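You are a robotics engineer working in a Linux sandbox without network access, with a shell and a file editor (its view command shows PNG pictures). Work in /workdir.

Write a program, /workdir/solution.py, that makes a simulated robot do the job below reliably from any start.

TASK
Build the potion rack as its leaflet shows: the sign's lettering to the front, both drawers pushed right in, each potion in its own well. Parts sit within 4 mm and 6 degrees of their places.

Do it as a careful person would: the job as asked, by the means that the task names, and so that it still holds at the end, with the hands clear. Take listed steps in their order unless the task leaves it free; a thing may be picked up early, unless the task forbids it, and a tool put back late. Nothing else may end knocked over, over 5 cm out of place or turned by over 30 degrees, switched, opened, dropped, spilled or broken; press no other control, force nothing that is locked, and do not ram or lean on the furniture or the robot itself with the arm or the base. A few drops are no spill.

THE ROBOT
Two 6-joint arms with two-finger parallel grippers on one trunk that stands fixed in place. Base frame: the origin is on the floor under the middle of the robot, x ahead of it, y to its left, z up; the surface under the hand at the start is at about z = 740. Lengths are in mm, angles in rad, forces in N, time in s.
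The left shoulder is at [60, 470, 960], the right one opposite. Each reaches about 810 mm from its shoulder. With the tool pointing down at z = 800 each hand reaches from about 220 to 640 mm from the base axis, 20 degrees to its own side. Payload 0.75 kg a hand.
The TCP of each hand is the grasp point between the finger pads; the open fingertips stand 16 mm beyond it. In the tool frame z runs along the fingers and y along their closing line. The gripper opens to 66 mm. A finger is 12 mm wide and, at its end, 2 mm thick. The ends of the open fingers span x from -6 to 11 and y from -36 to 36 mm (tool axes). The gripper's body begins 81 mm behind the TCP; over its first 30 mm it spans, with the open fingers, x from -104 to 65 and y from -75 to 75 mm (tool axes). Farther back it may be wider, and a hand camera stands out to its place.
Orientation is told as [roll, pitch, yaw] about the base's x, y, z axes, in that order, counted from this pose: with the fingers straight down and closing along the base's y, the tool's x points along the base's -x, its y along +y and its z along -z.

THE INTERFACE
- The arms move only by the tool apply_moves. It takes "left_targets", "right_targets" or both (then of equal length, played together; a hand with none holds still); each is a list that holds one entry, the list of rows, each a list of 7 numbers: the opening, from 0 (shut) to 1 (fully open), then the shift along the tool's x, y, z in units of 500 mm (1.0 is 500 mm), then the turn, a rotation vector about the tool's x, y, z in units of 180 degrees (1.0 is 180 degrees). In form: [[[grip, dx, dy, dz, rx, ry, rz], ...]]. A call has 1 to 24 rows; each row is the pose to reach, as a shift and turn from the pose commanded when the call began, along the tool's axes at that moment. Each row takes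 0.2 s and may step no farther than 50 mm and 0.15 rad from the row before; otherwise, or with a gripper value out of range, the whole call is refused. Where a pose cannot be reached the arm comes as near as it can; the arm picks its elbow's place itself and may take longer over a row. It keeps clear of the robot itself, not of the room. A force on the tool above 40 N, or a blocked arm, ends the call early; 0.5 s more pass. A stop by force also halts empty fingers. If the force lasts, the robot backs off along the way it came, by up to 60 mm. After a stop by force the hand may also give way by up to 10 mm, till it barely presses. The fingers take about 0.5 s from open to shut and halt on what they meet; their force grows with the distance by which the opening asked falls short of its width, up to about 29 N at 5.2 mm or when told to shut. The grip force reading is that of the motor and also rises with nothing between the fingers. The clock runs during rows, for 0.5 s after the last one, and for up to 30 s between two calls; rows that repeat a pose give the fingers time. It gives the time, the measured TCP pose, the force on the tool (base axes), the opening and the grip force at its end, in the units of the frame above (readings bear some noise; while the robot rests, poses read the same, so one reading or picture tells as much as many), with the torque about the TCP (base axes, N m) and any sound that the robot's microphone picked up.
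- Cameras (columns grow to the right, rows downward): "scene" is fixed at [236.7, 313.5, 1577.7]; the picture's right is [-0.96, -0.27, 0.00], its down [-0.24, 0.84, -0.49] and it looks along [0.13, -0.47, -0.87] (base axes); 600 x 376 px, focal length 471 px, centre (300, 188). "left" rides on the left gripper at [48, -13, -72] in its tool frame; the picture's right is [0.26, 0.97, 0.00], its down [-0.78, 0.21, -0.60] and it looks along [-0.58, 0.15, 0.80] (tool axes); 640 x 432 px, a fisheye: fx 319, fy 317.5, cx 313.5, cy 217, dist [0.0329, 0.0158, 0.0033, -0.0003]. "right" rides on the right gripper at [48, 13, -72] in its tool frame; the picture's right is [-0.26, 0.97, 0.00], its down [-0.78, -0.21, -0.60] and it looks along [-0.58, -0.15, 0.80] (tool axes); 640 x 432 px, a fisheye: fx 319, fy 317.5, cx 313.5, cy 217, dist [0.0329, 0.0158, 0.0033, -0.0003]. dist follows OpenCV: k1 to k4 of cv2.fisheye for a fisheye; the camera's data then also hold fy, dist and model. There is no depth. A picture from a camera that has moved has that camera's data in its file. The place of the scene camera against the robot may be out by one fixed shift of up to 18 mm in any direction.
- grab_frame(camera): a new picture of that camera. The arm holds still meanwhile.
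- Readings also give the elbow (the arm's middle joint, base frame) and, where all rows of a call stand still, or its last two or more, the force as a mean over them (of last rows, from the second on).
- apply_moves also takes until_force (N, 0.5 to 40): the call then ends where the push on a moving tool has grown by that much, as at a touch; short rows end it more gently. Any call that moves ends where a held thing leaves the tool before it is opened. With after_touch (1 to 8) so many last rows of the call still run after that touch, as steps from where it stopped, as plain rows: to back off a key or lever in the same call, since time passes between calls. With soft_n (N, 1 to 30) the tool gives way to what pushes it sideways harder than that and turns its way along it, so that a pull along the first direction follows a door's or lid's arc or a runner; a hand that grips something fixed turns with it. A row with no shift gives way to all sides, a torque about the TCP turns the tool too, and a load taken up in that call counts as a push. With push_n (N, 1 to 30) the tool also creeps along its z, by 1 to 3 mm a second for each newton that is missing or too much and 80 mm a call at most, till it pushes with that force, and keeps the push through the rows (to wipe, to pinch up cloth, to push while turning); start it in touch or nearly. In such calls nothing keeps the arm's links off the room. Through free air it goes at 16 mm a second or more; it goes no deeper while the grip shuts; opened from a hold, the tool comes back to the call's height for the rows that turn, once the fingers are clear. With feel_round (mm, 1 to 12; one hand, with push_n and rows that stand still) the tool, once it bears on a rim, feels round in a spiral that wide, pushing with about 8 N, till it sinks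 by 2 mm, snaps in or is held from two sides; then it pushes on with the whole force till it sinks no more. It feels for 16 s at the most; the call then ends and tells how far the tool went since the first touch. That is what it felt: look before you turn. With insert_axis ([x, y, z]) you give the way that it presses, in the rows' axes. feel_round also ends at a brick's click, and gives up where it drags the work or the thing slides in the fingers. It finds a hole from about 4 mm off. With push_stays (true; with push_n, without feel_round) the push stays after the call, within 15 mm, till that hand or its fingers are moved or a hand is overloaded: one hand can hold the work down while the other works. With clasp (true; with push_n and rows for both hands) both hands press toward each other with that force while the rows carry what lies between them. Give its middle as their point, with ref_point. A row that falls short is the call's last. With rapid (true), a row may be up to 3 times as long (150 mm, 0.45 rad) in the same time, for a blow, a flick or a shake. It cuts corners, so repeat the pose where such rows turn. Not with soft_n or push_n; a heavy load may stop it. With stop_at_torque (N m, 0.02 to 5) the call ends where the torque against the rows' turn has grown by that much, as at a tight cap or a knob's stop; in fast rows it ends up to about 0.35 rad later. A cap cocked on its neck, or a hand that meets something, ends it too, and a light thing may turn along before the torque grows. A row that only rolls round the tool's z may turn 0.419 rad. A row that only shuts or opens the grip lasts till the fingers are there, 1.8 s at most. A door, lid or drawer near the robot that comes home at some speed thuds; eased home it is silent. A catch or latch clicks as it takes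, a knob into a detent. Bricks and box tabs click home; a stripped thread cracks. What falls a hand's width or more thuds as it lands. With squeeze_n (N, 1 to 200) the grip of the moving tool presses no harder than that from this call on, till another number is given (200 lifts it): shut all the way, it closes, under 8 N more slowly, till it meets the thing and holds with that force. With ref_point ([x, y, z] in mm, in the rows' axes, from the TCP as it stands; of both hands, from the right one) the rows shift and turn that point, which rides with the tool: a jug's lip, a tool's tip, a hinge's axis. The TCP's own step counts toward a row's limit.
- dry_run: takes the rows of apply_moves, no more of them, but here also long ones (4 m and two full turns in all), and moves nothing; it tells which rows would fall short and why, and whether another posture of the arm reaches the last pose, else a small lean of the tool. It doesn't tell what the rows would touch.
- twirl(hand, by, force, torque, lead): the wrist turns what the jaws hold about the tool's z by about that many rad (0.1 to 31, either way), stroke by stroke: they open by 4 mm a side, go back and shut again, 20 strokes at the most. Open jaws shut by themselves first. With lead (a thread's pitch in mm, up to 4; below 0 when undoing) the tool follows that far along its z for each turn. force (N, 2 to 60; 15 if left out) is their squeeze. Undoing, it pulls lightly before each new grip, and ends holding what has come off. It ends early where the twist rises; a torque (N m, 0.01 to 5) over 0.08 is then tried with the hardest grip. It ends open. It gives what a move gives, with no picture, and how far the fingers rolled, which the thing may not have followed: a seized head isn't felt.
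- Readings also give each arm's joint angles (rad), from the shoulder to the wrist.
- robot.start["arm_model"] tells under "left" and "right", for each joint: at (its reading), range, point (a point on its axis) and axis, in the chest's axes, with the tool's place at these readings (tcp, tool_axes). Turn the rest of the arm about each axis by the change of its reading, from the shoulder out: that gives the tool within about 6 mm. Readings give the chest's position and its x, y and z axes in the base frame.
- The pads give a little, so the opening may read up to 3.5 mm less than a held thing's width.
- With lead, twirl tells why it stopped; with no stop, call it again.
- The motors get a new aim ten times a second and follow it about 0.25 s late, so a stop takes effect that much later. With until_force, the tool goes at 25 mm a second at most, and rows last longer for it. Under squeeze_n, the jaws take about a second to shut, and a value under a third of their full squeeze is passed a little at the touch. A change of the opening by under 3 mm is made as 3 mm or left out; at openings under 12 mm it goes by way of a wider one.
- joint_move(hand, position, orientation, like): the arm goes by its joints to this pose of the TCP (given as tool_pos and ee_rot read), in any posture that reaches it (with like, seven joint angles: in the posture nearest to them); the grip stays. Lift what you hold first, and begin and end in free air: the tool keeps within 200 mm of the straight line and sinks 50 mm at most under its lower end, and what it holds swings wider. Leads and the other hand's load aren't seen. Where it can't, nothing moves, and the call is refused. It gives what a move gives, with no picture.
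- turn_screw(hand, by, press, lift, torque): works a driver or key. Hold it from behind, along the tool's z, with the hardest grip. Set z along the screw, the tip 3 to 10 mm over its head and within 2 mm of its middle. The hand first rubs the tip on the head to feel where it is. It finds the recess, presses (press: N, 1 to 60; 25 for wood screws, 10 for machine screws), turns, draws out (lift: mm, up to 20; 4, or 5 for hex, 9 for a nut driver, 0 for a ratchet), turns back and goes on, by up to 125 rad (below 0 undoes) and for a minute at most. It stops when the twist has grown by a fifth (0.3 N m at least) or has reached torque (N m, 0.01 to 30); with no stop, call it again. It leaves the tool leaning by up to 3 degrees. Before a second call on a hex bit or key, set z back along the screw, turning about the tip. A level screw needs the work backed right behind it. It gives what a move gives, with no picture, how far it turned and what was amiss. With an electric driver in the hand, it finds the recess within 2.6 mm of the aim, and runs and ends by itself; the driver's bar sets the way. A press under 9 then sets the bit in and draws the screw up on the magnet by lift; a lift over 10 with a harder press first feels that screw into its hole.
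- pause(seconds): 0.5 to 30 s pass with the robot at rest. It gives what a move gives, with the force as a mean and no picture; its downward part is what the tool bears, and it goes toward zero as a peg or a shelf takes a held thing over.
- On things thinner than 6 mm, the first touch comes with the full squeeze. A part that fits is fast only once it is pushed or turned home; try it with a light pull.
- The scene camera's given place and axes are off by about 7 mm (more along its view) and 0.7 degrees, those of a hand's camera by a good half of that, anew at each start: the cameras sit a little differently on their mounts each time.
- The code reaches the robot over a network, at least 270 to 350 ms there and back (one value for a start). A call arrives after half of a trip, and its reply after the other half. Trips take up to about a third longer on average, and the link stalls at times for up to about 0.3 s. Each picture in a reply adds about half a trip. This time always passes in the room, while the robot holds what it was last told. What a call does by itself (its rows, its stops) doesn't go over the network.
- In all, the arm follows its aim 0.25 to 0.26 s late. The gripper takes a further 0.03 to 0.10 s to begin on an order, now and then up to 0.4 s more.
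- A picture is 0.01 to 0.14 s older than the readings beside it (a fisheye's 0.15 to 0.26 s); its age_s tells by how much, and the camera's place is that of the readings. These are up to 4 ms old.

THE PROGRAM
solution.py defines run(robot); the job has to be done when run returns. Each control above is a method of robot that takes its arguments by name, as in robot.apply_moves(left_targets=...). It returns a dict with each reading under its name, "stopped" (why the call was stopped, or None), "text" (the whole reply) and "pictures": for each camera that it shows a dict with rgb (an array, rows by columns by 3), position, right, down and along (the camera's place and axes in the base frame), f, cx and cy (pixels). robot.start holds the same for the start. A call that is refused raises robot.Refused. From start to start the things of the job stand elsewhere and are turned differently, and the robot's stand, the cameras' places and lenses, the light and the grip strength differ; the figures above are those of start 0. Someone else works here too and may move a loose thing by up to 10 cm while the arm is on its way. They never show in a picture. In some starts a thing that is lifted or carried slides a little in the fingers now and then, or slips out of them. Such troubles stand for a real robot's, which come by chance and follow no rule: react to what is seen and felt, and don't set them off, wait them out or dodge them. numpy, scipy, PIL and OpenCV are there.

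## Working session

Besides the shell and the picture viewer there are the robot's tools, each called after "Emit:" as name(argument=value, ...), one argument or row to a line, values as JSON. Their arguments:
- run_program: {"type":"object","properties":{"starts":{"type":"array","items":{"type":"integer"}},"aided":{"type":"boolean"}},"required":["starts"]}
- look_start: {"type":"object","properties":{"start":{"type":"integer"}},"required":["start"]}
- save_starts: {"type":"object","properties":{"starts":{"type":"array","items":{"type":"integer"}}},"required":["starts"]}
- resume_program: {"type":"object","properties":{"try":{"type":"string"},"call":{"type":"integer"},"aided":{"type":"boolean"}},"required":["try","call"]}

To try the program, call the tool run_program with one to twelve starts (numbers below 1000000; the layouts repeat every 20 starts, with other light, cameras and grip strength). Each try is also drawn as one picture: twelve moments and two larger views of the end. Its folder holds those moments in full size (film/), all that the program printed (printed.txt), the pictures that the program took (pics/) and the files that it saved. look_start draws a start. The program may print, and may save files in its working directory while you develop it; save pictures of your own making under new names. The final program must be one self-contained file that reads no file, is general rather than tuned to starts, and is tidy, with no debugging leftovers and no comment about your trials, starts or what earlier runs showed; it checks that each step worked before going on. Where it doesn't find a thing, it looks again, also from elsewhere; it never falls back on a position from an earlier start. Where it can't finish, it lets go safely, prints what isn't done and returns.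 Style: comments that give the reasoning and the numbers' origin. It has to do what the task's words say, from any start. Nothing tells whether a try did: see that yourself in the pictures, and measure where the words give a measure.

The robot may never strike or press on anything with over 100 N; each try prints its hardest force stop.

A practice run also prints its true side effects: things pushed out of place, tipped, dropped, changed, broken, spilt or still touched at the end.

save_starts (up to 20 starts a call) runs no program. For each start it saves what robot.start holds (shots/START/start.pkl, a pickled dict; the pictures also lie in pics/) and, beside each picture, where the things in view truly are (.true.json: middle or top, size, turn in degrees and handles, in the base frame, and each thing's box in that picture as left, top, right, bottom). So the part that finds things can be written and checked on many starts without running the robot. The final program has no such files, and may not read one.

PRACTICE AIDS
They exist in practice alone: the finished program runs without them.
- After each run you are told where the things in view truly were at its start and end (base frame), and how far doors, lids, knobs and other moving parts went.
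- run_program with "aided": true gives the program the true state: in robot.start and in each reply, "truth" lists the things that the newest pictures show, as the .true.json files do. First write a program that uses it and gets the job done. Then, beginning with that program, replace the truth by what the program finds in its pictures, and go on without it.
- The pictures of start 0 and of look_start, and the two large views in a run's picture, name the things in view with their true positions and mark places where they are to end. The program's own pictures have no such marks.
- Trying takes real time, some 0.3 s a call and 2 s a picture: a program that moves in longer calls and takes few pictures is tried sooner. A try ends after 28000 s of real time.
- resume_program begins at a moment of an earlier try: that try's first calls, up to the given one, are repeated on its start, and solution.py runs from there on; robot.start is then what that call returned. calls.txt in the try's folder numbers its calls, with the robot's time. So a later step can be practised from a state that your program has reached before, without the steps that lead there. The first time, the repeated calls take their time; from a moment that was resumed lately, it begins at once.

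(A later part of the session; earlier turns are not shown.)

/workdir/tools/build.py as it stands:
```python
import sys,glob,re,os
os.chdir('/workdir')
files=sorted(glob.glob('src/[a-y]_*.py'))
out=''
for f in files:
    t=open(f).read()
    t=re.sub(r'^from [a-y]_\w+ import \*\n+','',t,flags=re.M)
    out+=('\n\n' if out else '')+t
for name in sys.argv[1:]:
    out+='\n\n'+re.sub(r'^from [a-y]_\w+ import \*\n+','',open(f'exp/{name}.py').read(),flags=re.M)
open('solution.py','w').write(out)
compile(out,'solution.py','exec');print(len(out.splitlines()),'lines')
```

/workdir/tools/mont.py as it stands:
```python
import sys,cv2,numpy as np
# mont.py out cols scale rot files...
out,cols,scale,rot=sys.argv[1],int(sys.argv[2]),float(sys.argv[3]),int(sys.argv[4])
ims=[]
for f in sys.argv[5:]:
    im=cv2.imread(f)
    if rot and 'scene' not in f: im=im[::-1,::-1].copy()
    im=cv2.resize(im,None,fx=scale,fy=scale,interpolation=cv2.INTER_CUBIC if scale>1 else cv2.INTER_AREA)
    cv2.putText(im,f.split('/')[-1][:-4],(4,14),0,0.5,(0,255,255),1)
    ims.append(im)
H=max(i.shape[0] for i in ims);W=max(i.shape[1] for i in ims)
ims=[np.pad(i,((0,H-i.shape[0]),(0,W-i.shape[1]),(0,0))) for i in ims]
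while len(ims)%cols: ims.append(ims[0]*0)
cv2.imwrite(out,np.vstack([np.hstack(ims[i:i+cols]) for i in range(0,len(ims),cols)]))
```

Emit:
run_program(
  starts=[0,3,6,9],
  aided=true,
)

```text
start 0: the program ran to its end; ended at 646 s after 264 calls; force stops 0; side effects: none; picture: runs/031_start0/film.png
truly, at the start (base frame, mm): stepped side middle [518.0, 126.0, 831.0], turned 0.0 degrees; bottle tread middle [378.0, 95.0, 756.0], turned -90.0 degrees; herb drawer middle [422.0, -301.0, 766.0], turned -80.0 degrees; stepped side middle [458.0, 114.0, 831.0], turned -180.0 degrees; bottle tread middle [277.0, 18.0, 756.0], turned -89.0 degrees; herb drawer middle [422.0, -398.0, 766.0], turned -105.0 degrees; drawer divider middle [488.0, 18.0, 773.0], turned -90.0 degrees; potions sign middle [521.0, -352.0, 769.0], turned -90.0 degrees; red potion middle [328.0, -377.0, 774.0], turned -90.0 degrees; yellow potion middle [320.0, -258.0, 774.0], turned 61.0 degrees; blue potion middle [299.0, -449.0, 774.0], turned -69.0 degrees; green potion middle [289.0, -310.0, 774.0], turned -13.0 degrees; potion rack plinth middle [428.0, -130.0, 764.0], turned -90.0 degrees; potion rack board middle [403.0, -130.0, 750.0], turned -90.0 degrees
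truly, at the end (base frame, mm): stepped side middle [432.0, -66.0, 837.0], turned -90.0 degrees; bottle tread middle [377.0, 94.0, 756.0], turned -90.0 degrees; herb drawer middle [421.0, -302.0, 766.0], turned -80.0 degrees; stepped side middle [432.0, -197.0, 837.0], turned -90.0 degrees; bottle tread middle [276.0, 17.0, 756.0], turned -89.0 degrees; herb drawer middle [421.0, -400.0, 766.0], turned -105.0 degrees; drawer divider middle [413.0, -132.0, 780.0], turned -90.0 degrees; potions sign middle [520.0, -353.0, 769.0], turned -90.0 degrees; red potion middle [327.0, -378.0, 774.0], turned -90.0 degrees; yellow potion middle [319.0, -259.0, 774.0], turned 61.0 degrees; blue potion middle [298.0, -450.0, 774.0], turned -69.0 degrees; green potion middle [288.0, -311.0, 774.0], turned -13.0 degrees; tea towel middle [548.0, -603.0, 760.0], its own corners [[542.0, -735.0, 741.0], [608.0, -621.0, 742.0], [491.0, -498.0, 741.0], [521.0, -687.0, 759.0]], 23% lying open
[19] DROP side row 17 of 17 at [-29.8  91.1 133.1   6.3  -6.2  90.8]
[20] dropped
[21] the side has slipped out
[90] DROP side row 14 of 14 at [-114.5  125.5  104.9    5.7   52.6  -92.7]
[91] dropped
[92] the side has slipped out
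[201] DROP divider row 16 of 25 at [ -8.2  14.8 216.6  -2.1 -10.    1. ]
[202] dropped
[203] the divider has slipped out
[264] not in place: lower tread, upper tread, sign, left drawer, right drawer, blue potion, green potion, red potion, yellow potion
[264] real 459 s

start 3: the program ran to its end; ended at 800 s after 242 calls; force stops 0; side effects: none; picture: runs/031_start3/film.png
truly, at the start (base frame, mm): stepped side middle [568.0, 276.0, 831.0], turned 0.0 degrees; bottle tread middle [443.0, 280.0, 756.0], turned -75.0 degrees; herb drawer middle [472.0, -151.0, 766.0], turned -80.0 degrees; stepped side middle [508.0, 264.0, 831.0], turned -180.0 degrees; bottle tread middle [305.0, 161.0, 756.0], turned -84.0 degrees; herb drawer middle [472.0, -248.0, 766.0], turned -105.0 degrees; drawer divider middle [538.0, 168.0, 773.0], turned -90.0 degrees; potions sign middle [571.0, -202.0, 769.0], turned -90.0 degrees; red potion middle [378.0, -227.0, 774.0], turned -90.0 degrees; yellow potion middle [378.0, -115.0, 774.0], turned -90.0 degrees; blue potion middle [365.0, -299.0, 774.0], turned 29.0 degrees; green potion middle [353.0, -171.0, 774.0], turned -90.0 degrees; potion rack plinth middle [478.0, 20.0, 764.0], turned -90.0 degrees; potion rack board middle [453.0, 20.0, 750.0], turned -90.0 degrees
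truly, at the end (base frame, mm): stepped side middle [484.0, -45.0, 837.0], turned -90.0 degrees; bottle tread middle [442.0, 280.0, 756.0], turned -75.0 degrees; herb drawer middle [472.0, -151.0, 766.0], turned -80.0 degrees; stepped side middle [483.0, 87.0, 837.0], turned -90.0 degrees; bottle tread middle [305.0, 161.0, 756.0], turned -84.0 degrees; herb drawer middle [472.0, -248.0, 766.0], turned -105.0 degrees; drawer divider middle [524.0, 152.0, 762.0], turned -90.0 degrees; potions sign middle [571.0, -202.0, 769.0], turned -90.0 degrees; red potion middle [378.0, -227.0, 774.0], turned -90.0 degrees; yellow potion middle [378.0, -115.0, 774.0], turned -90.0 degrees; blue potion middle [365.0, -299.0, 774.0], turned 29.0 degrees; green potion middle [353.0, -171.0, 774.0], turned -90.0 degrees; tea towel middle [598.0, -453.0, 760.0], its own corners [[591.0, -586.0, 741.0], [657.0, -471.0, 742.0], [541.0, -348.0, 741.0], [570.0, -538.0, 759.0]], 23% lying open
[20] DROP side row 9 of 46 at [  5.  241.1 181.9  -0.2  15.7 -87.9]
[21] dropped
[22] the side has slipped out
[40] DROP side row 7 of 19 at [ 38.9 201.8 197.2   2.4  -3.5  84.9]
[41] dropped
[42] the side has slipped out
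[135] things have moved, so the grasp of the side has to be planned anew
[225] DROP divider row 7 of 18 at [ 45.2 114.8 213.5   1.5  -2.    0.7]
[226] dropped
[227] the divider has slipped out
[235] SKIP divider no hand can get at the divider
[242] not in place: divider, lower tread, upper tread, sign, left drawer, right drawer, blue potion, green potion, red potion, yellow potion
[242] real 717 s

start 6: the program ran to its end; ended at 297 s after 89 calls; force stops 0; side effects: none; picture: runs/031_start6/film.png
truly, at the start (base frame, mm): stepped side middle [618.0, 276.0, 831.0], turned 0.0 degrees; bottle tread middle [478.0, 245.0, 756.0], turned -90.0 degrees; herb drawer middle [522.0, -151.0, 766.0], turned -80.0 degrees; stepped side middle [558.0, 264.0, 831.0], turned -180.0 degrees; bottle tread middle [397.0, 217.0, 756.0], turned 98.0 degrees; herb drawer middle [522.0, -248.0, 766.0], turned -105.0 degrees; drawer divider middle [588.0, 168.0, 773.0], turned -90.0 degrees; potions sign middle [621.0, -202.0, 769.0], turned -90.0 degrees; red potion middle [428.0, -227.0, 774.0], turned -90.0 degrees; yellow potion middle [411.0, -115.0, 774.0], turned 18.0 degrees; blue potion middle [418.0, -268.0, 774.0], turned -179.0 degrees; green potion middle [403.0, -171.0, 774.0], turned -90.0 degrees; potion rack board middle [503.0, 20.0, 750.0], turned -90.0 degrees; potion rack plinth middle [528.0, 20.0, 764.0], turned -90.0 degrees
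truly, at the end (base frame, mm): stepped side middle [659.0, 252.0, 759.0], turned -169.0 degrees; bottle tread middle [478.0, 245.0, 756.0], turned -90.0 degrees; herb drawer middle [522.0, -151.0, 766.0], turned -80.0 degrees; stepped side middle [581.0, 264.0, 765.0], turned 21.0 degrees; bottle tread middle [397.0, 217.0, 756.0], turned 98.0 degrees; herb drawer middle [522.0, -248.0, 766.0], turned -105.0 degrees; drawer divider middle [515.0, 20.0, 780.0], turned -90.0 degrees; potions sign middle [621.0, -202.0, 769.0], turned -90.0 degrees; red potion middle [428.0, -227.0, 774.0], turned -90.0 degrees; yellow potion middle [411.0, -115.0, 774.0], turned 18.0 degrees; blue potion middle [418.0, -268.0, 774.0], turned -179.0 degrees; green potion middle [403.0, -171.0, 774.0], turned -90.0 degrees; tea towel middle [648.0, -453.0, 760.0], its own corners [[641.0, -585.0, 741.0], [708.0, -471.0, 742.0], [591.0, -348.0, 741.0], [621.0, -537.0, 759.0]], 23% lying open
[23] DROP side row 16 of 42 at [-42.  249.6 106.1  12.3  53.9 -49.8]
[24] dropped
[25] the side has slipped out
[44] DROP side row 6 of 18 at [ 55.8 169.8  70.6   4.9  -1.4  90.4]
[45] dropped
[46] the side has slipped out
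[57] SKIP left side no hand can get at the side
[70] DROP divider row 8 of 9 at [ -9.9  -0.5  66.3   3.  -12.1  -0.2]
[71] dropped
[72] the divider has slipped out
[89] not in place: left side, right side, lower tread, upper tread, sign, left drawer, right drawer, blue potion, green potion, red potion, yellow potion
[89] real 262 s

start 9: the program ran to its end; ended at 511 s after 221 calls; force stops 0; side effects: none; picture: runs/031_start9/film.png
truly, at the start (base frame, mm): stepped side middle [568.0, 326.0, 831.0], turned 0.0 degrees; bottle tread middle [422.0, 339.0, 756.0], turned 101.0 degrees; herb drawer middle [468.0, -84.0, 766.0], turned 97.0 degrees; stepped side middle [508.0, 314.0, 831.0], turned -180.0 degrees; bottle tread middle [324.0, 251.0, 756.0], turned 79.0 degrees; herb drawer middle [472.0, -198.0, 766.0], turned -105.0 degrees; drawer divider middle [538.0, 218.0, 773.0], turned -90.0 degrees; potions sign middle [571.0, -152.0, 769.0], turned -90.0 degrees; red potion middle [378.0, -177.0, 774.0], turned -90.0 degrees; yellow potion middle [392.0, -80.0, 774.0], turned -134.0 degrees; blue potion middle [353.0, -233.0, 774.0], turned -90.0 degrees; green potion middle [353.0, -121.0, 774.0], turned -90.0 degrees; potion rack plinth middle [478.0, 70.0, 764.0], turned -90.0 degrees; potion rack board middle [453.0, 70.0, 750.0], turned -90.0 degrees; potion rack leaflet middle [728.0, 136.0, 873.0], turned -87.0 degrees
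truly, at the end (base frame, mm): stepped side middle [483.0, 4.0, 837.0], turned -90.0 degrees; bottle tread middle [422.0, 339.0, 756.0], turned 101.0 degrees; herb drawer middle [468.0, -84.0, 766.0], turned 97.0 degrees; stepped side middle [430.0, 246.0, 766.0], turned -104.0 degrees; bottle tread middle [324.0, 251.0, 756.0], turned 79.0 degrees; herb drawer middle [472.0, -198.0, 766.0], turned -105.0 degrees; drawer divider middle [464.0, 71.0, 780.0], turned 90.0 degrees; potions sign middle [571.0, -152.0, 769.0], turned -90.0 degrees; red potion middle [378.0, -177.0, 774.0], turned -90.0 degrees; yellow potion middle [392.0, -80.0, 774.0], turned -134.0 degrees; blue potion middle [353.0, -233.0, 774.0], turned -90.0 degrees; green potion middle [353.0, -121.0, 774.0], turned -90.0 degrees; tea towel middle [598.0, -403.0, 760.0], its own corners [[591.0, -536.0, 741.0], [657.0, -421.0, 742.0], [541.0, -298.0, 741.0], [570.0, -488.0, 759.0]], 23% lying open
[19] DROP side row 22 of 57 at [-150.7  133.9  207.3  -23.3   70.1  -38.8]
[20] dropped
[21] the side has slipped out
[46] DROP side row 13 of 13 at [ 8.2 66.8 42.6  3.1 -7.6  0. ]
[47] dropped
[67]     seating left side -> False [ 2.   0.6 28.6  7.5 -8.1 -0.9]
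[69] the side has slid in the fingers
[75] the side has slid in the fingers
[109] SKIP left side no hand can get at the side
[123] DROP divider row 8 of 10 at [ -9.5   2.   95.3   2.7 -12.2  -0. ]
[124] dropped
[125] the divider has slipped out
[221] not in place: left side, lower tread, upper tread, sign, left drawer, right drawer, blue potion, green potion, red potion, yellow potion
[221] real 363 s
```

```bash
cd /workdir; ls runs/031_start3/film; for s in 3 6 9; do echo "== $s"; grep -E "seek|!!|pick_up|hand_over|seat |put_down|settle_in" runs/031_start$s/log.txt | cut -c1-190; done
```

```text
00_0s.png
01_45s.png
02_66s.png
03_92s.png
04_130s.png
05_165s.png
06_301s.png
07_391s.png
08_476s.png
09_565s.png
10_707s.png
11_800s.png
== 3
   seek red potion (False, 170) True [ -99.7 -247.9   -0.1   -0.1   -0.1   41. ] err[ 0.2 -0.8 -0.1] 2s
   seek yellow potion (False, 170) True [ -99.6 -135.5   -0.1   -0.6   -0.5  -84.5] err[ 0.4 -0.2 -0.1] 2s
   seek green potion (False, 170) True [-124.7 -191.1   -0.1    0.9    0.1 -124.9] err[-0.  -0.3 -0.1] 2s
   seek blue potion (False, 170) True [-112.9 -320.1   -0.1   -0.1   -0.2  -86.4] err[ 0.1 -1.1 -0.1] 2s
   seek drawer (False, 170) True [  -5.5 -171.8   -0.3   -0.6   -0.4    9.9] err[ 0.4 -0.6 -0.3] 4s
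   seek drawer (False, 170) True [  -5.1 -269.7   -0.3   -0.4   -0.6  -15. ] err[ 0.7 -1.6 -0.3] 3s
   seek side (False, 170) True [ 30.4 244.5  -0.5   0.2  -0.4 -90. ] err[-0.2  0.6 -0.5] 1s
   seek side (False, 170) True [ 91.2 256.8  -0.6  -0.6  -0.6  90.5] err[ 0.2  0.8 -0.6] 1s
   seek divider (False, 170) True [ 60.2 147.7  -0.1  -0.6  -0.    0.2] err[ 0.2 -0.   0.4] 0s
   seek sign (False, 170) True [  93.  -222.7    1.    -0.1    0.5    0.1] err[ 0.2 -0.7  1. ] 1s
   seek tread (False, 170) True [-35.6 259.9   0.1  -0.3   0.3  15.2] err[-0.6 -0.1  0.1] 4s
   seek tread (False, 170) True [-173.2  140.9   -7.4   -1.4   -0.4    6.4] err[-0.3  0.1 -7.4] 3s
[8] pick_up side L 0.8 p[-22  0 38] z[ 0 -9 -5] cam[-0 5 -9] str434
[19] seat left side L 1.1 p[-22  0 38] z[ 9 0 -5] cam[-5 -0 -9] str443 pivot[-36.   0.   0.] entry[ 4.   1.8 14.   3.  -7.8  0. ]
[20] !! DROP side row 9 of 46 at [  5.  241.1 181.9  -0.2  15.7 -87.9]
[21] !! dropped
[22] !! the side has slipped out
   seek side (True, 170) True [ -4.4 269.5   0.2 -42.7  42.5 -82.3] err[-1.6  0.8 -0.4] 8s
   seek side (True, 35) True [ -4.7 269.7   0.6 -43.5  43.1 -82.1] err[-1.1  1.1 -1. ] 24s
[30] pick_up side L 0.4 p[ 44  0 105] z[-1 -7 -7] cam[-1 7 -7] str516
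[39] hand_over side [420.   58.4 816.3] R 0.0 p[-22  0 38] z[ 0 6 -8] cam[ 0 -8 -6] str525
[40] !! DROP side row 7 of 19 at [ 38.9 201.8 197.2   2.4  -3.5  84.9]
[41] !! dropped
[42] !! the side has slipped out
   seek side (True, 170) False  8s
   seek side (True, 170) False  10s
   seek side (True, 170) False  16s
   seek side (True, 170) False  13s
   seek side (True, 1000) False  15s
   seek side (True, 1000) False  17s
   seek side (True, 1000) False  25s
   seek side (True, 1000) False  26s
   seek side (True, 1000) False  22s
   seek side (True, 1000) False  21s
   seek side (True, 1000) False  20s
   seek side (True, 1000) False  21s
   seek side (True, 1000) False  20s
   seek side (True, 1000) True [ -1.3 273.1  19.6 -76.1  68.8 -81.1] err[-0.7  1.   0.2] 21s
   seek side (True, 1000) True [  17.7  247.5   39.3 -101.1   -4.3    8.5] err[ -2.9 -19.9   9.5] 19s
   seek side (True, 35) True [  21.4  267.5   28.9 -100.5   -4.6    9.6] err[-0.6  0.1  0.1] 12s
   seek side (True, 35) True [ -1.3 272.5  20.3 -76.3  69.1 -80.9] err[-0.7  0.4  0.5] 14s
[72] pick_up side L 3.7 p[ 44 -3 112] z[ 1 -8 -6] cam[-1 6 -8] str450
[80] hand_over side [473.3  35.2 842. ] R 0.0 p[-22  0 38] z[ 0 6 -8] cam[ 8 -5 -4] str550
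[97] seat right side R 1.3 p[-22  0 38] z[ 9 0 -5] cam[-5 -0 -9] str476 pivot[-36.   0.   0.] entry[ 4.  -1.8 14.  -3.  -7.8  0. ]
[132] settle_in right side [ 0.6  0.1 -0.   0.  -0.   0. ]
[132] pick_up side L 4.2 p[ 44  0 135] z[ 4 -2 -9] cam[-9 0 -4] str480
[135] !! things have moved, so the grasp of the side has to be planned anew
[135] pick_up side L 2.3 p[ 44  0 135] z[ 2 -0 -10] cam[10 -1 2] str526
[149] hand_over side [342.3 -29.1 985.4] R 2.3 p[20 0 44] z[ 1 6 -8] cam[-10  1 -0] str477
[165] hand_over side [ 420.    18.  1001.7] L 0.0 p[-22  0 38] z[ 0 -10  3] cam[-0 3 10] str422
[186] seat left side L 0.8 p[-22  0 38] z[ 3  0 -10] cam[10 0 3] str508 pivot[-36.   0.   0.] entry[ 4.   1.8 14.   3.  -7.8  0. ]
[215] settle_in left side [-0.9  0.4 -0.2  0.2  0.4  0.1]
[215] pick_up divider L 1.3 p[-24  0 34] z[ 5 0 -9] cam[-9 -0 -5] str454
[224] seat divider L 2.9 p[-24  0 34] z[ 5 0 -9] cam[-9 -0 -5] str525 pivot[-22.   0.   0.] entry[  4.    1.8  14.    3.  -12.5   0. ]
[225] !! DROP divider row 7 of 18 at [ 45.2 114.8 213.5   1.5  -2.    0.7]
[226] !! dropped
[227] !! the divider has slipped out
   seek divider (True, 170) True [ 47.9 109.6   2.6 -67.2  -2.5  -0.3] err[ 0.2  1.1 -0.9] 5s
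   seek divider (True, 35) True [ 47.5 109.    3.3 -66.5  -1.6   1.1] err[-0.2  0.5  0. ] 9s
[235] !! SKIP divider no hand can get at the divider
[242] !! not in place: divider, lower tread, upper tread, sign, left drawer, right drawer, blue potion, green potion, red potion, yellow potion
[242] !! real 717 s
== 6
   seek red potion (False, 170) True [-100.2 -247.5    0.1   -0.2   -0.   -10.5] err[-0.2 -0.5  0.1] 2s
   seek yellow potion (False, 170) True [-117.1 -135.3   -0.1    0.2   -0.   -21.3] err[-0.1 -0.4 -0.1] 3s
   seek green potion (False, 170) True [-125.4 -191.3    0.2   -0.1    0.4  -81.4] err[-0.3 -0.4  0.2] 2s
   seek blue potion (False, 170) True [-110.1 -288.9    0.     0.2    0.    29.9] err[-0.1 -1.   0. ] 2s
   seek drawer (False, 170) True [  -5.4 -171.3   -0.3   -0.2   -0.5   10. ] err[ 0.5 -0.3 -0.3] 4s
   seek drawer (False, 170) True [  -5.7 -269.5   -0.1   -0.3   -0.3  -15. ] err[ 0.2 -1.4 -0.1] 4s
   seek side (False, 170) True [ 30.2 244.4  -0.2   0.3  -0.5 -89.9] err[-0.5  0.6 -0.2] 1s
   seek side (False, 170) True [ 90.8 256.6  -0.2  -0.5  -0.3  90.3] err[ 0.1  0.8 -0.2] 1s
   seek divider (False, 170) True [ 60.3 148.4   0.1   0.4  -0.2  -0. ] err[0.3 0.3 0.6] 0s
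   seek sign (False, 170) True [  92.6 -222.6    0.6   -0.2    0.8   -0.3] err[-0.1 -0.5  0.6] 1s
   seek tread (False, 170) True [ -50.9  225.6    0.3   -0.2    0.4 -179.8] err[-0.8  0.6  0.3] 5s
   seek tread (False, 170) True [-131.8  197.2    0.3   -0.1    0.7 -172.2] err[-0.8  0.2  0.3] 4s
[8] pick_up side L 0.7 p[-22  0 38] z[-1 -9 -5] cam[ 0 5 -9] str542
[22] seat left side L 1.0 p[-22  0 38] z[ 9 -1 -5] cam[-5 0 -9] str481 pivot[-36.   0.   0.] entry[ 4.   1.8 14.   3.  -7.8  0. ]
[23] !! DROP side row 16 of 42 at [-42.  249.6 106.1  12.3  53.9 -49.8]
[24] !! dropped
[25] !! the side has slipped out
   seek side (True, 170) True [-14.3 288.7  15.5 -51.3  93.3 -93.1] err[ 1.2  0.8 -1.3] 8s
   seek side (True, 35) True [-15.1 288.3  17.1 -51.8  93.4 -93.3] err[0.4 0.3 0. ] 28s
[34] pick_up side L 0.4 p[22 0 76] z[-1 -7 -7] cam[ 1 7 -7] str600
[43] hand_over side [420.  -49.1 834.8] R 0.0 p[-22  0 38] z[ 0 6 -8] cam[-0 8 6] str451
[44] !! DROP side row 6 of 18 at [ 55.8 169.8  70.6   4.9  -1.4  90.4]
[45] !! dropped
[46] !! the side has slipped out
   seek side (True, 170) True [ 123.9  150.5   19.7  -26.2 -124.9 -113.9] err[ 0.2 -0.3  1. ] 11s
   seek side (True, 35) True [ 124.3  150.5   17.8  -26.1 -124.6 -114.1] err[ 0.5 -0.2 -0.6] 23s
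[57] !! SKIP left side no hand can get at the side
[59] pick_up divider L 0.2 p[-11  0 32] z[ 5 -0 -9] cam[-9 1 -5] str539
[69] seat divider L 1.0 p[-11  0 32] z[ 5 -0 -9] cam[-9 1 -5] str574 pivot[-22.   0.   0.] entry[  4.    1.8  14.    3.  -12.5   0. ]
[70] !! DROP divider row 8 of 9 at [ -9.9  -0.5  66.3   3.  -12.1  -0.2]
[71] !! dropped
[72] !! the divider has slipped out
   seek divider (True, 170) True [-12.8   0.2   6.4   0.2  -0.3  -0.2] err[ 0.1  0.2 -0.1] 4s
   seek divider (True, 35) True [-12.7   0.    5.8   0.1  -0.   -0.1] err[ 0.3  0.  -0.7] 14s
[84] settle_in divider [ 0.  -0.3  0.  -0.3  0.1 -0.3]
[89] !! not in place: left side, right side, lower tread, upper tread, sign, left drawer, right drawer, blue potion, green potion, red potion, yellow potion
[89] !! real 262 s
== 9
   seek red potion (False, 170) True [-100.1 -247.8   -0.1   -0.2   -0.2   13.4] err[-0.2 -0.7 -0.1] 2s
   seek yellow potion (False, 170) True [ -85.9 -150.4   -0.1    0.4   -0.8  -77.1] err[-0.3 -0.3 -0.1] 2s
   seek green potion (False, 170) True [-125.5 -191.1   -0.     0.3    0.   -47.5] err[-0.5 -0.2 -0. ] 2s
   seek blue potion (False, 170) True [-125.8 -304.1   -0.1   -0.1   -0.3  -97.5] err[-0.9 -1.  -0.1] 3s
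   seek drawer (False, 170) True [  -9.4 -154.4   -0.3    0.3    0.1 -172.8] err[ 0.6 -0.4 -0.3] 4s
   seek drawer (False, 170) True [  -5.6 -269.3    0.     0.1   -0.7  -15. ] err[ 0.2 -1.3  0. ] 4s
   seek side (False, 170) True [ 30.1 244.4  -0.1   0.2  -0.4 -90. ] err[-0.5  0.6 -0.1] 1s
   seek side (False, 170) True [ 90.2 256.6  -0.3  -0.2   0.1  90.1] err[ 0.1  0.9 -0.3] 1s
   seek divider (False, 170) True [  60.   148.2    0.     0.    -0.3 -180. ] err[-0.   0.3  0.5] 0s
   seek sign (False, 170) True [  92.7 -223.     1.1   -0.3    0.4   -0.2] err[-0.2 -0.9  1.1] 1s
   seek tread (False, 170) True [-56.5 269.1  -0.2  -0.2   0.   10.9] err[-0.5  0.1 -0.2] 4s
   seek tread (False, 170) True [-154.6  181.4   -0.1    0.    -0.   169.6] err[-0.6  0.4 -0.1] 3s
[8] pick_up side L 0.8 p[-22  0 38] z[-0 -9 -5] cam[ 0 5 -9] str464
[18] seat right side L 0.9 p[-22  0 38] z[ 9 -0 -5] cam[-5 0 -9] str522 pivot[-36.   0.   0.] entry[ 4.   1.8 14.   3.  -7.8  0. ]
[19] !! DROP side row 22 of 57 at [-150.7  133.9  207.3  -23.3   70.1  -38.8]
[20] !! dropped
[21] !! the side has slipped out
   seek side (True, 170) True [-128.1  195.7   17.4  -50.7   83.6  -68.1] err[-0.2  0.4  0.3] 8s
   seek side (True, 35) True [-128.3  195.9   17.   -51.2   83.4  -68.7] err[-0.4  0.5 -0. ] 24s
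[32] pick_up side L 0.5 p[-22  0 38] z[ 0  3 -10] cam[ 0 10 3] str564
[45] seat left side L 0.8 p[-22  0 38] z[ 3 -0 -10] cam[10 -0 3] str486 pivot[-36.   0.   0.] entry[ 4.   1.8 14.   3.  -7.8  0. ]
[46] !! DROP side row 13 of 13 at [ 8.2 66.8 42.6  3.1 -7.6  0. ]
[47] !! dropped
[54] seat left side L 0.7 p[-24 -1 62] z[ 4 0 -9] cam[ 9 -0 4] str473 pivot[-36.   0.   0.] entry[ 4.   1.8 14.   3.  -7.8  0. ]
[67] !!     seating left side -> False [ 2.   0.6 28.6  7.5 -8.1 -0.9]
[69] !! the side has slid in the fingers
[72] seat right side L 0.7 p[-25  1 68] z[ 4 -0 -9] cam[9 0 4] str556 pivot[-36.   0.   0.] entry[ 4.   1.8 14.   3.  -7.8  0. ]
[75] !! the side has slid in the fingers
[78] seat right side L 0.7 p[-26  0 68] z[ 5 -0 -8] cam[8 0 5] str548 pivot[-36.   0.   0.] entry[ 4.   1.8 14.   3.  -7.8  0. ]
[109] settle_in right side [-0.1 -0.3 -0.1 -0.   0.4 -0.3]
[109] !! SKIP left side no hand can get at the side
[110] pick_up divider L 0.0 p[-11  0 32] z[ 3  0 -10] cam[-10  0 -3] str496
[122] seat divider L 0.6 p[-11  0 32] z[ 3 -0 -10] cam[-10  0 -3] str534 pivot[-22.   0.   0.] entry[  4.    1.8  14.    3.  -12.5   0. ]
[123] !! DROP divider row 8 of 10 at [ -9.5   2.   95.3   2.7 -12.2  -0. ]
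[124] !! dropped
[125] !! the divider has slipped out
   seek divider (True, 170) True [ 46.9 -53.4  70.9  17.9 119.3  27. ] err[ 0.8  0.7 -0.9] 5s
   seek divider (True, 35) True [ 46.3 -53.2  70.5  17.8 118.7  26.7] err[ 0.4  0.8 -1. ] 14s
[135] pick_up divider L 3.6 p[-10 -3 24] z[-0 -9 -4] cam[-5 4 -8] str563
[146] hand_over divider [390.6  10.6 889.2] R 3.6 p[-24  0 34] z[-3 7 -7] cam[ 9 -0 -4] str522
[164] hand_over divider [420.  -67.8 910.4] L 0.0 p[-11  0 32] z[ 0 -7 -7] cam[ 0 7 -7] str529
[185] seat divider L 0.6 p[-11  0 32] z[ 3 -0 -10] cam[-10  0 -3] str534 pivot[-22.   0.   0.] entry[  4.    1.8  14.    3.  -12.5   0. ]
[216] settle_in divider [ 0.3 -0.1  0.1 -0.1 -0.1 -0.1]
[221] !! not in place: left side, lower tread, upper tread, sign, left drawer, right drawer, blue potion, green potion, red potion, yellow potion
[221] !! real 363 s
```

```bash
cd /workdir && for s in 3 6 9; do echo $s; ls runs/031_start$s/fit*.jpg | sed 's/.*fit//;s/.jpg//' | tr '\n' ' '; echo; done; grep -n "look" runs/031_start3/log.txt | tail -8 | cut -c1-150;  grep -n "look" runs/031_start6/log.txt | sed -n 18,26p | cut -c1-150
```

```text
3
0000 0005 0008 0011 0013 0019 0024 0026 0028 0030 0032 0035 0039 0044 0047 0050 0052 0055 0057 0059 0061 0063 0066 0068 0070 0072 0074 0076 0080 0083 0085 0087 0094 0097 0101 0103 0110 0119 0126 0130 0132 0135 0138 0142 0149 0151 0153 0155 0161 0165 0167 0170 0174 0183 0186 0191 0193 0201 0209 0213 0215 0217 0219 0224 0229 0232 0235 0238 0240 
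6
0000 0005 0008 0012 0016 0022 0027 0029 0031 0034 0036 0039 0043 0050 0052 0054 0057 0062 0065 0069 0074 0077 0079 0082 0084 0086 0088 
9
0000 0005 0008 0011 0014 0018 0023 0026 0028 0032 0035 0039 0045 0049 0051 0053 0057 0059 0066 0069 0072 0075 0078 0081 0083 0094 0102 0106 0109 0112 0116 0122 0127 0130 0132 0135 0137 0141 0146 0148 0151 0155 0161 0164 0167 0169 0173 0182 0185 0189 0191 0201 0210 0214 0216 0218 0220 
169:   look217 l marks=115,0.97 hand[-1.4 -0.3  1.3 -0.5  0.2 -0.1] divider=34,0.97 at[ 60.7 148.    0.   -0.    0.    0.1] err[-0.3  1.   0.5]
170:   look219 l marks=67,1.00 hand[ 0.5 -0.1 -0.3 -0.  -0.   0.1] divider=48,0.96 at[ 60.9 148.    0.    0.    0.    0. ] err[-0.1  1.   0.5]
171:   look224 l marks=66,1.00 hand[-0.1 -0.4 -0.1 -0.  -0.   0. ] divider=43,0.91 w=6.7 slid[0.7 0.1] at[ 61.1 148.4  35.8  -0.2   0.1   0.5] err[-0.
179:   look229 l marks=455,0.97 hand[-2.2 -2.  -1.1 -0.5  0.1  0. ]
180:   look232 r marks=395,0.96 hand[-2.3 -0.1 -1.2 -0.2  0.   0.2]
182:   look235 l marks=303,0.98 hand[-1.   1.1  0.8  0.2  0.   0.1]
186:   look238 r marks=491,0.98 hand[-0.3 -0.9 -0.3 -0.3  0.1  0.2]
187:   look240 r marks=523,0.97 hand[-0.3  1.6 -0.5  0.3 -0.2  0.2]
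49:   look57 l marks=97,0.83 hand[-0.8  0.3 -0.6 -0.3  0.1 -0. ]
54:   look62 l marks=121,0.97 hand[-0.4 -1.2  1.1 -0.4  0.1  0.1] divider=29,0.93 at[ 60.3 149.    0.2   6.2   0.1  -0.2] err[ 0.3  0.3 -0.4]
55:   look65 l marks=96,0.97 hand[-0.1  0.2  0.2  0.  -0.   0. ] divider=36,0.99 at[ 60.6 149.1  -0.    6.2   0.   -0.1] err[ 0.6  0.4 -0.7]
56:   look69 l marks=68,1.00 hand[ 0.2 -0.3  0.5 -0.  -0.1  0. ] divider=24,0.84 w=7.0 slid[1.1 0.2] at[ 60.6 149.   34.2   5.7   0.2  -0.2] err[ 0.6 
63:   look74 l marks=310,0.85 hand[ 0.5  0.7  0.1 -0.1 -0.1  0.1]
64:   look77 r marks=357,0.85 hand[ 0.5 -4.   0.9  0.2 -0.3 -0.1]
66:   look79 r marks=306,0.82 hand[ 1.5 -1.3  1.2 -0.1  0.  -0. ]
67:   look82 l marks=351,0.83 hand[-0.5  0.5  1.2 -0.2  0.   0.1]
69:   look84 l marks=273,1.00 hand[-0.  -1.   0.9 -0.3 -0.1  0.1]
```

```bash
cd /workdir && ./py tools/mont.py tmp/m.png 2 0.7 0 runs/031_start3/fit0235.jpg runs/031_start6/fit0057.jpg runs/031_start9/fit0028.jpg runs/031_start9/film/11*.png
```

```text
(no output)
```

View /workdir/tmp/m.png

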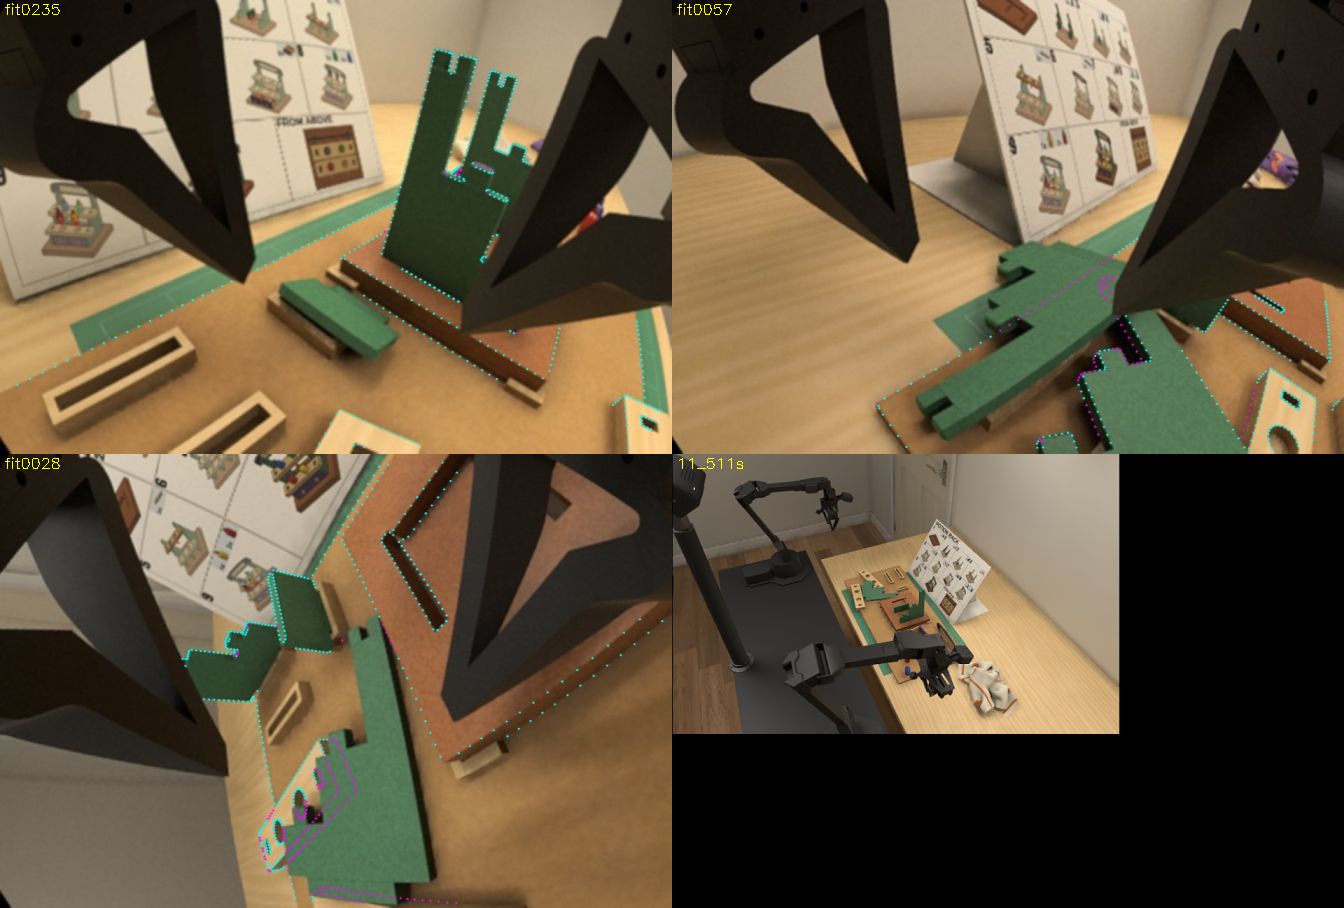

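```bash
cd /workdir && for r in runs/02[2-9]_* runs/030_*; do [ -f $r/log.txt ] || continue; n=$(grep -c "\] pick_up" $r/log.txt); echo -n "$(basename $r) picks=$n: "; awk '/\] pick_up/{k++;p=$3} /!!.*left the tool/{printf "OUT#%d:%s ",k,p} /!!.*has slid/{printf "slid#%d:%s ",k,p}' $r/log.txt; echo; done
```

```text
023_start0 picks=14: 
023_start11 picks=17: slid#16:red slid#16:red 
024_start23 picks=4: slid#4:tread 
024_start24 picks=2: 
024_start26 picks=12: 
024_start33 picks=13: 
025_start23 picks=12: 
025_start24 picks=4: slid#3:side slid#4:divider slid#4:divider 
025_start33 picks=12: slid#1:side slid#1:side 
026_start24 picks=3: slid#1:side slid#3:divider 
026_start26 picks=3: slid#1:side slid#3:divider 
026_start33 picks=3: slid#1:side slid#1:side slid#3:divider 
027_start24 picks=3: 
027_start26 picks=4: 
027_start33 picks=3: slid#2:side 
028_start112 picks=12: 
028_start128 picks=13: slid#1:side slid#11:green 
028_start134 picks=15: slid#7:sign slid#14:red 
028_start156 picks=12: 
029_start200 picks=14: slid#2:side slid#11:green OUT#13:red slid#14:yellow slid#14:yellow slid#14:yellow 
029_start201 picks=14: slid#4:tread slid#13:yellow 
029_start202 picks=14: 
029_start203 picks=13: OUT#5:tread 
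029_start205 picks=13: OUT#4:tread slid#11:green 
029_start206 picks=13: OUT#4:tread 
029_start207 picks=11: OUT#3:divider slid#5:divider slid#5:divider slid#5:divider slid#5:divider slid#5:divider slid#9:tread slid#9:tread slid#9:tread slid#9:tread slid#9:tread slid#9:tread slid#9:tread slid#10:tread slid#10:tread slid#10:tread slid#10:tread slid#11:tread 
029_start209 picks=16: slid#12:green 
029_start210 picks=16: slid#4:tread 
029_start217 picks=14: OUT#7:drawer 
030_start200 picks=13: 
030_start207 picks=14: OUT#5:tread OUT#6:tread 
030_start208 picks=13: slid#4:tread slid#7:sign 
030_start210 picks=13: slid#3:divider 
```

```bash
cd /workdir && cat > exp/drop2.py <<'E'
DROPS=collections.Counter({'sign':1,'drawer':1,'red potion':1,'blue potion':1,'green potion':1,'yellow potion':1})
NSTEPS=9
E
./py tools/build.py dev drop drop2
```

```text
2696 lines
```

Emit:
run_program(
  starts=[4,15,18,19],
  aided=true,
)

```text
start 4: the program ran to its end; ended at 1422 s after 637 calls; force stops 0; side effects: none; picture: runs/032_start4/film.png
truly, at the start (base frame, mm): stepped side middle [568.0, 326.0, 831.0], turned 0.0 degrees; bottle tread middle [428.0, 295.0, 756.0], turned -90.0 degrees; herb drawer middle [472.0, -101.0, 766.0], turned -80.0 degrees; stepped side middle [508.0, 314.0, 831.0], turned -180.0 degrees; bottle tread middle [327.0, 231.0, 756.0], turned -112.0 degrees; herb drawer middle [472.0, -198.0, 766.0], turned -105.0 degrees; potions sign middle [571.0, -152.0, 769.0], turned -90.0 degrees; red potion middle [378.0, -177.0, 774.0], turned -90.0 degrees; yellow potion middle [371.0, -81.0, 774.0], turned -24.0 degrees; blue potion middle [353.0, -233.0, 774.0], turned -90.0 degrees; green potion middle [334.0, -124.0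, 774.0], turned -76.0 degrees; potion rack plinth middle [478.0, 70.0, 764.0], turned -90.0 degrees; potion rack board middle [453.0, 70.0, 750.0], turned -90.0 degrees; potion rack leaflet middle [734.0, -14.0, 873.0], turned -90.0 degrees
truly, at the end (base frame, mm): stepped side middle [484.0, 137.0, 837.0], turned -90.0 degrees; bottle tread middle [450.0, 71.0, 812.0], turned 90.0 degrees; herb drawer middle [458.0, 39.0, 786.0], turned -90.0 degrees; stepped side middle [484.0, 5.0, 837.0], turned -90.0 degrees; bottle tread middle [494.0, 71.0, 854.0], turned 90.0 degrees; herb drawer middle [458.0, 104.0, 786.0], turned -90.0 degrees; drawer divider middle [465.0, 71.0, 780.0], turned -90.0 degrees; potions sign middle [528.0, 71.0, 919.0], turned -90.0 degrees; red potion middle [450.0, 100.0, 835.0], turned 171.0 degrees; yellow potion middle [456.0, 30.0, 831.0], turned 18.0 degrees; blue potion middle [494.0, 99.0, 877.0], turned -88.0 degrees; green potion middle [493.0, 43.0, 877.0], turned 139.0 degrees; tea towel middle [598.0, -403.0, 760.0], its own corners [[591.0, -535.0, 741.0], [657.0, -421.0, 742.0], [541.0, -298.0, 741.0], [571.0, -487.0, 759.0]], 23% lying open
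[202] DROP sign row 6 of 19 at [  57.6 -217.5  202.4    0.4    1.9    3.4]
[203] dropped
[204] the sign has slipped out
[216] things have moved, so the grasp of the sign has to be planned anew
[287] DROP drawer row 5 of 13 at [ -31.  -130.6  138.4   -0.7    0.3    5.8]
[288] dropped
[289] the drawer has slipped out
[425] DROP green potion row 9 of 14 at [-13.6 -67.  163.2   4.4   3.9  -1.1]
[426] dropped
[427] the green potion has slipped out
[490] DROP blue potion row 12 of 43 at [-130.6 -315.9  101.1  -17.9   39.3   99.6]
[491] dropped
[492] the blue potion has slipped out
[563] DROP yellow potion row 6 of 6 at [-31.5 -24.4  86.7   5.4   5.1   0.2]
[564] dropped
[565] the yellow potion has slipped out
[585] DROP red potion row 6 of 46 at [-102.6 -246.   143.2    1.1   -0.7   96.8]
[586] dropped
[587] the red potion has slipped out
[630] SKIP yellow potion no hand can get at the yellow potion
[637] not in place: yellow potion
[637] real 957 s

start 15: the program ran to its end; ended at 1281 s after 595 calls; force stops 0; side effects: none; picture: runs/032_start15/film.png
truly, at the start (base frame, mm): stepped side middle [518.0, 176.0, 831.0], turned 0.0 degrees; bottle tread middle [378.0, 145.0, 756.0], turned -90.0 degrees; herb drawer middle [422.0, -251.0, 766.0], turned -80.0 degrees; stepped side middle [458.0, 164.0, 831.0], turned -180.0 degrees; bottle tread middle [300.0, 145.0, 756.0], turned -90.0 degrees; herb drawer middle [422.0, -348.0, 766.0], turned -105.0 degrees; drawer divider middle [488.0, 68.0, 773.0], turned -90.0 degrees; potions sign middle [521.0, -302.0, 769.0], turned -90.0 degrees; red potion middle [328.0, -327.0, 774.0], turned -90.0 degrees; yellow potion middle [328.0, -215.0, 774.0], turned -90.0 degrees; blue potion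 middle [303.0, -383.0, 774.0], turned -90.0 degrees; green potion middle [283.0, -268.0, 774.0], turned -62.0 degrees; potion rack plinth middle [428.0, -80.0, 764.0], turned -90.0 degrees; potion rack board middle [403.0, -80.0, 750.0], turned -90.0 degrees; potion rack leaflet middle [704.0, 29.0, 873.0], turned -91.0 degrees
truly, at the end (base frame, mm): stepped side middle [435.0, -146.0, 837.0], turned -90.0 degrees; bottle tread middle [444.0, -80.0, 854.0], turned 90.0 degrees; herb drawer middle [409.0, -47.0, 786.0], turned -90.0 degrees; stepped side middle [435.0, -14.0, 837.0], turned -90.0 degrees; bottle tread middle [401.0, -80.0, 812.0], turned 90.0 degrees; herb drawer middle [409.0, -112.0, 786.0], turned -90.0 degrees; drawer divider middle [416.0, -80.0, 780.0], turned 90.0 degrees; potions sign middle [532.0, -120.0, 756.0], turned -88.0 degrees; red potion middle [401.0, -52.0, 835.0], turned -171.0 degrees; yellow potion middle [401.0, -107.0, 835.0], turned -150.0 degrees; blue potion middle [444.0, -52.0, 877.0], turned 95.0 degrees; green potion middle [444.0, -108.0, 877.0], turned -73.0 degrees; tea towel middle [548.0, -553.0, 760.0], its own corners [[542.0, -685.0, 741.0], [608.0, -571.0, 742.0], [491.0, -448.0, 741.0], [521.0, -637.0, 759.0]], 23% lying open
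[254] DROP sign row 8 of 16 at [ 78.7 -41.5 239.7  -1.8  -7.4   1. ]
[255] dropped
[256] the sign has slipped out
[260] SKIP sign no hand can get at the sign
[271] DROP drawer row 5 of 21 at [  -1.5 -168.1  182.     0.2    0.2    9.6]
[272] dropped
[273] the drawer has slipped out
[376] DROP green potion row 8 of 23 at [ -87.9 -139.8  109.     1.7    4.5  -90. ]
[377] dropped
[378] the green potion has slipped out
[428] DROP blue potion row 5 of 31 at [-104.5 -277.5   97.3   -3.7    3.1 -166.7]
[429] dropped
[430] the blue potion has slipped out
[483] DROP red potion row 9 of 26 at [-143.6 -110.7  118.4    7.7   24.  -123.1]
[484] dropped
[485] the red potion has slipped out
[541] DROP yellow potion row 8 of 14 at [-72.  -93.6 117.6  -1.3   5.3 -46.2]
[542] dropped
[543] the yellow potion has slipped out
[595] not in place: sign
[595] real 862 s

start 18: the program ran to its end; ended at 1403 s after 671 calls; force stops 0; side effects: none; picture: runs/032_start18/film.png
truly, at the start (base frame, mm): stepped side middle [568.0, 126.0, 831.0], turned 0.0 degrees; bottle tread middle [428.0, 95.0, 756.0], turned -90.0 degrees; herb drawer middle [472.0, -301.0, 766.0], turned -80.0 degrees; stepped side middle [508.0, 114.0, 831.0], turned -180.0 degrees; bottle tread middle [343.0, -93.0, 756.0], turned 88.0 degrees; herb drawer middle [472.0, -398.0, 766.0], turned -105.0 degrees; drawer divider middle [538.0, 18.0, 773.0], turned -90.0 degrees; potions sign middle [571.0, -352.0, 769.0], turned -90.0 degrees; red potion middle [378.0, -377.0, 774.0], turned -90.0 degrees; yellow potion middle [378.0, -265.0, 774.0], turned -90.0 degrees; blue potion middle [377.0, -440.0, 774.0], turned 86.0 degrees; green potion middle [363.0, -317.0, 774.0], turned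 -157.0 degrees; potion rack plinth middle [478.0, -130.0, 764.0], turned -90.0 degrees; potion rack board middle [453.0, -130.0, 750.0], turned -90.0 degrees
truly, at the end (base frame, mm): stepped side middle [484.0, -65.0, 837.0], turned -90.0 degrees; bottle tread middle [493.0, -131.0, 854.0], turned -90.0 degrees; herb drawer middle [458.0, -163.0, 786.0], turned -90.0 degrees; stepped side middle [484.0, -197.0, 837.0], turned -90.0 degrees; bottle tread middle [449.0, -131.0, 812.0], turned 90.0 degrees; herb drawer middle [458.0, -98.0, 786.0], turned -90.0 degrees; drawer divider middle [465.0, -131.0, 780.0], turned 90.0 degrees; potions sign middle [595.0, -213.0, 754.0], turned -93.0 degrees; red potion middle [450.0, -103.0, 835.0], turned -180.0 degrees; yellow potion middle [449.0, -159.0, 835.0], turned 138.0 degrees; blue potion middle [492.0, -103.0, 877.0], turned 40.0 degrees; green potion middle [493.0, -159.0, 877.0], turned 138.0 degrees; tea towel middle [598.0, -603.0, 760.0], its own corners [[591.0, -736.0, 741.0], [657.0, -621.0, 742.0], [541.0, -498.0, 741.0], [570.0, -688.0, 759.0]], 23% lying open
[299] DROP sign row 6 of 16 at [ 97.  -85.3 184.5  -2.1  -5.6   1.9]
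[300] dropped
[301] the sign has slipped out
[307] SKIP sign no hand can get at the sign
[317] DROP drawer row 6 of 26 at [  -5.9 -262.2  211.1    1.2    0.3  -13.9]
[318] dropped
[319] the drawer has slipped out
[427] DROP blue potion row 6 of 36 at [ -69.5 -287.3   97.5   -4.6   -6.2  138.9]
[428] dropped
[429] the blue potion has slipped out
[478] DROP green potion row 7 of 29 at [ -80.2 -157.1  102.1    1.3    1.1  125.6]
[479] dropped
[480] the green potion has slipped out
[529] DROP red potion row 4 of 23 at [-104.5 -232.7   95.    -4.     5.4 -128.4]
[530] dropped
[531] the red potion has slipped out
[569] the red potion isn't where it was
[589] the red potion isn't where it was
[626] DROP yellow potion row 6 of 32 at [-104.2 -130.8  214.6    0.5   -1.2  129. ]
[627] dropped
[628] the yellow potion has slipped out
[671] not in place: sign
[671] real 944 s

start 19: the program ran to its end; ended at 3903 s after 1039 calls; force stops 0; side effects: pr green on the floor; picture: runs/032_start19/film.png
truly, at the start (base frame, mm): stepped side middle [568.0, 176.0, 831.0], turned 0.0 degrees; bottle tread middle [405.0, 188.0, 756.0], turned -44.0 degrees; herb drawer middle [472.0, -251.0, 766.0], turned -80.0 degrees; stepped side middle [508.0, 164.0, 831.0], turned -180.0 degrees; bottle tread middle [321.0, -152.0, 756.0], turned 79.0 degrees; herb drawer middle [472.0, -348.0, 766.0], turned -105.0 degrees; drawer divider middle [538.0, 68.0, 773.0], turned -90.0 degrees; potions sign middle [571.0, -302.0, 769.0], turned -90.0 degrees; red potion middle [378.0, -327.0, 774.0], turned -90.0 degrees; yellow potion middle [397.0, -236.0, 774.0], turned 5.0 degrees; blue potion middle [368.0, -380.0, 774.0], turned 83.0 degrees; green potion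 middle [353.0, -271.0, 774.0], turned -90.0 degrees; potion rack plinth middle [478.0, -80.0, 764.0], turned -90.0 degrees; potion rack board middle [453.0, -80.0, 750.0], turned -90.0 degrees
truly, at the end (base frame, mm): stepped side middle [502.0, -186.0, 831.0], turned -93.0 degrees; bottle tread middle [488.0, -89.0, 825.0], turned 89.0 degrees; herb drawer middle [422.0, -113.0, 786.0], turned -91.0 degrees; stepped side middle [547.0, -83.0, 776.0], turned 180.0 degrees; bottle tread middle [476.0, -117.0, 809.0], turned 82.0 degrees; herb drawer middle [457.0, -42.0, 786.0], turned -91.0 degrees; drawer divider middle [464.0, -80.0, 780.0], turned 89.0 degrees; potions sign middle [590.0, -176.0, 756.0], turned -100.0 degrees; red potion middle [376.0, -327.0, 774.0], turned -90.0 degrees; yellow potion middle [410.0, -216.0, 774.0], turned -4.0 degrees; blue potion middle [313.0, -577.0, 751.0], turned 62.0 degrees; tea towel middle [598.0, -553.0, 760.0], its own corners [[592.0, -685.0, 741.0], [658.0, -571.0, 742.0], [541.0, -448.0, 741.0], [571.0, -637.0, 759.0]], 23% lying open
0.4  -15.6]
[398] dropped
[399] the drawer has slipped out
[455] the right hand's camera doesn't see the rack where it was
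[520] can't find the tread
[550] can't find the tread
[580] can't find the tread
[580] SKIP right drawer too many
[600] DROP blue potion row 4 of 42 at [ -96.5 -298.    82.1   -5.8    0.9  115.4]
[601] dropped
[602] the blue potion has slipped out
[632] can't find the blue potion
[653] DROP green potion row 12 of 29 at [ -67.7 -116.6  116.    -5.7   12.1  -99. ]
[654] dropped
[655] the green potion has slipped out
[684] can't find the green potion
[714] can't find the green potion
[735] a closer look doesn't bear out the green potion
[765] can't find the green potion
[765] SKIP blue potion too many
[777] DROP yellow potion row 4 of 19 at [ -67.4 -136.    93.5   -0.8    0.9   16.9]
[778] dropped
[779] the yellow potion has slipped out
[801] the right hand's camera doesn't see the rack where it was
[812] the right hand's camera doesn't see the rack where it was
[822] the right hand's camera doesn't see the rack where it was
[832] the right hand's camera doesn't see the rack where it was
[842] the right hand's camera doesn't see the rack where it was
[852] the right hand's camera doesn't see the rack where it was
[862] the right hand's camera doesn't see the rack where it was
[872] the right hand's camera doesn't see the rack where it was
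[882] the right hand's camera doesn't see the rack where it was
[892] the right hand's camera doesn't see the rack where it was
[902] the right hand's camera doesn't see the rack where it was
[912] the right hand's camera doesn't see the rack where it was
[922] the right hand's camera doesn't see the rack where it was
[932] the right hand's camera doesn't see the rack where it was
[942] the right hand's camera doesn't see the rack where it was
[952] the right hand's camera doesn't see the rack where it was
[962] the right hand's camera doesn't see the rack where it was
[972] the right hand's camera doesn't see the rack where it was
[982] the right hand's camera doesn't see the rack where it was
[992] the right hand's camera doesn't see the rack where it was
[1002] the right hand's camera doesn't see the rack where it was
[1012] the right hand's camera doesn't see the rack where it was
[1022] the right hand's camera doesn't see the rack where it was
[1022] SKIP red potion too many
[1039] not in place: upper tread, sign, right drawer, blue potion, green potion, red potion, yellow potion
[1039] real 3158 s
```

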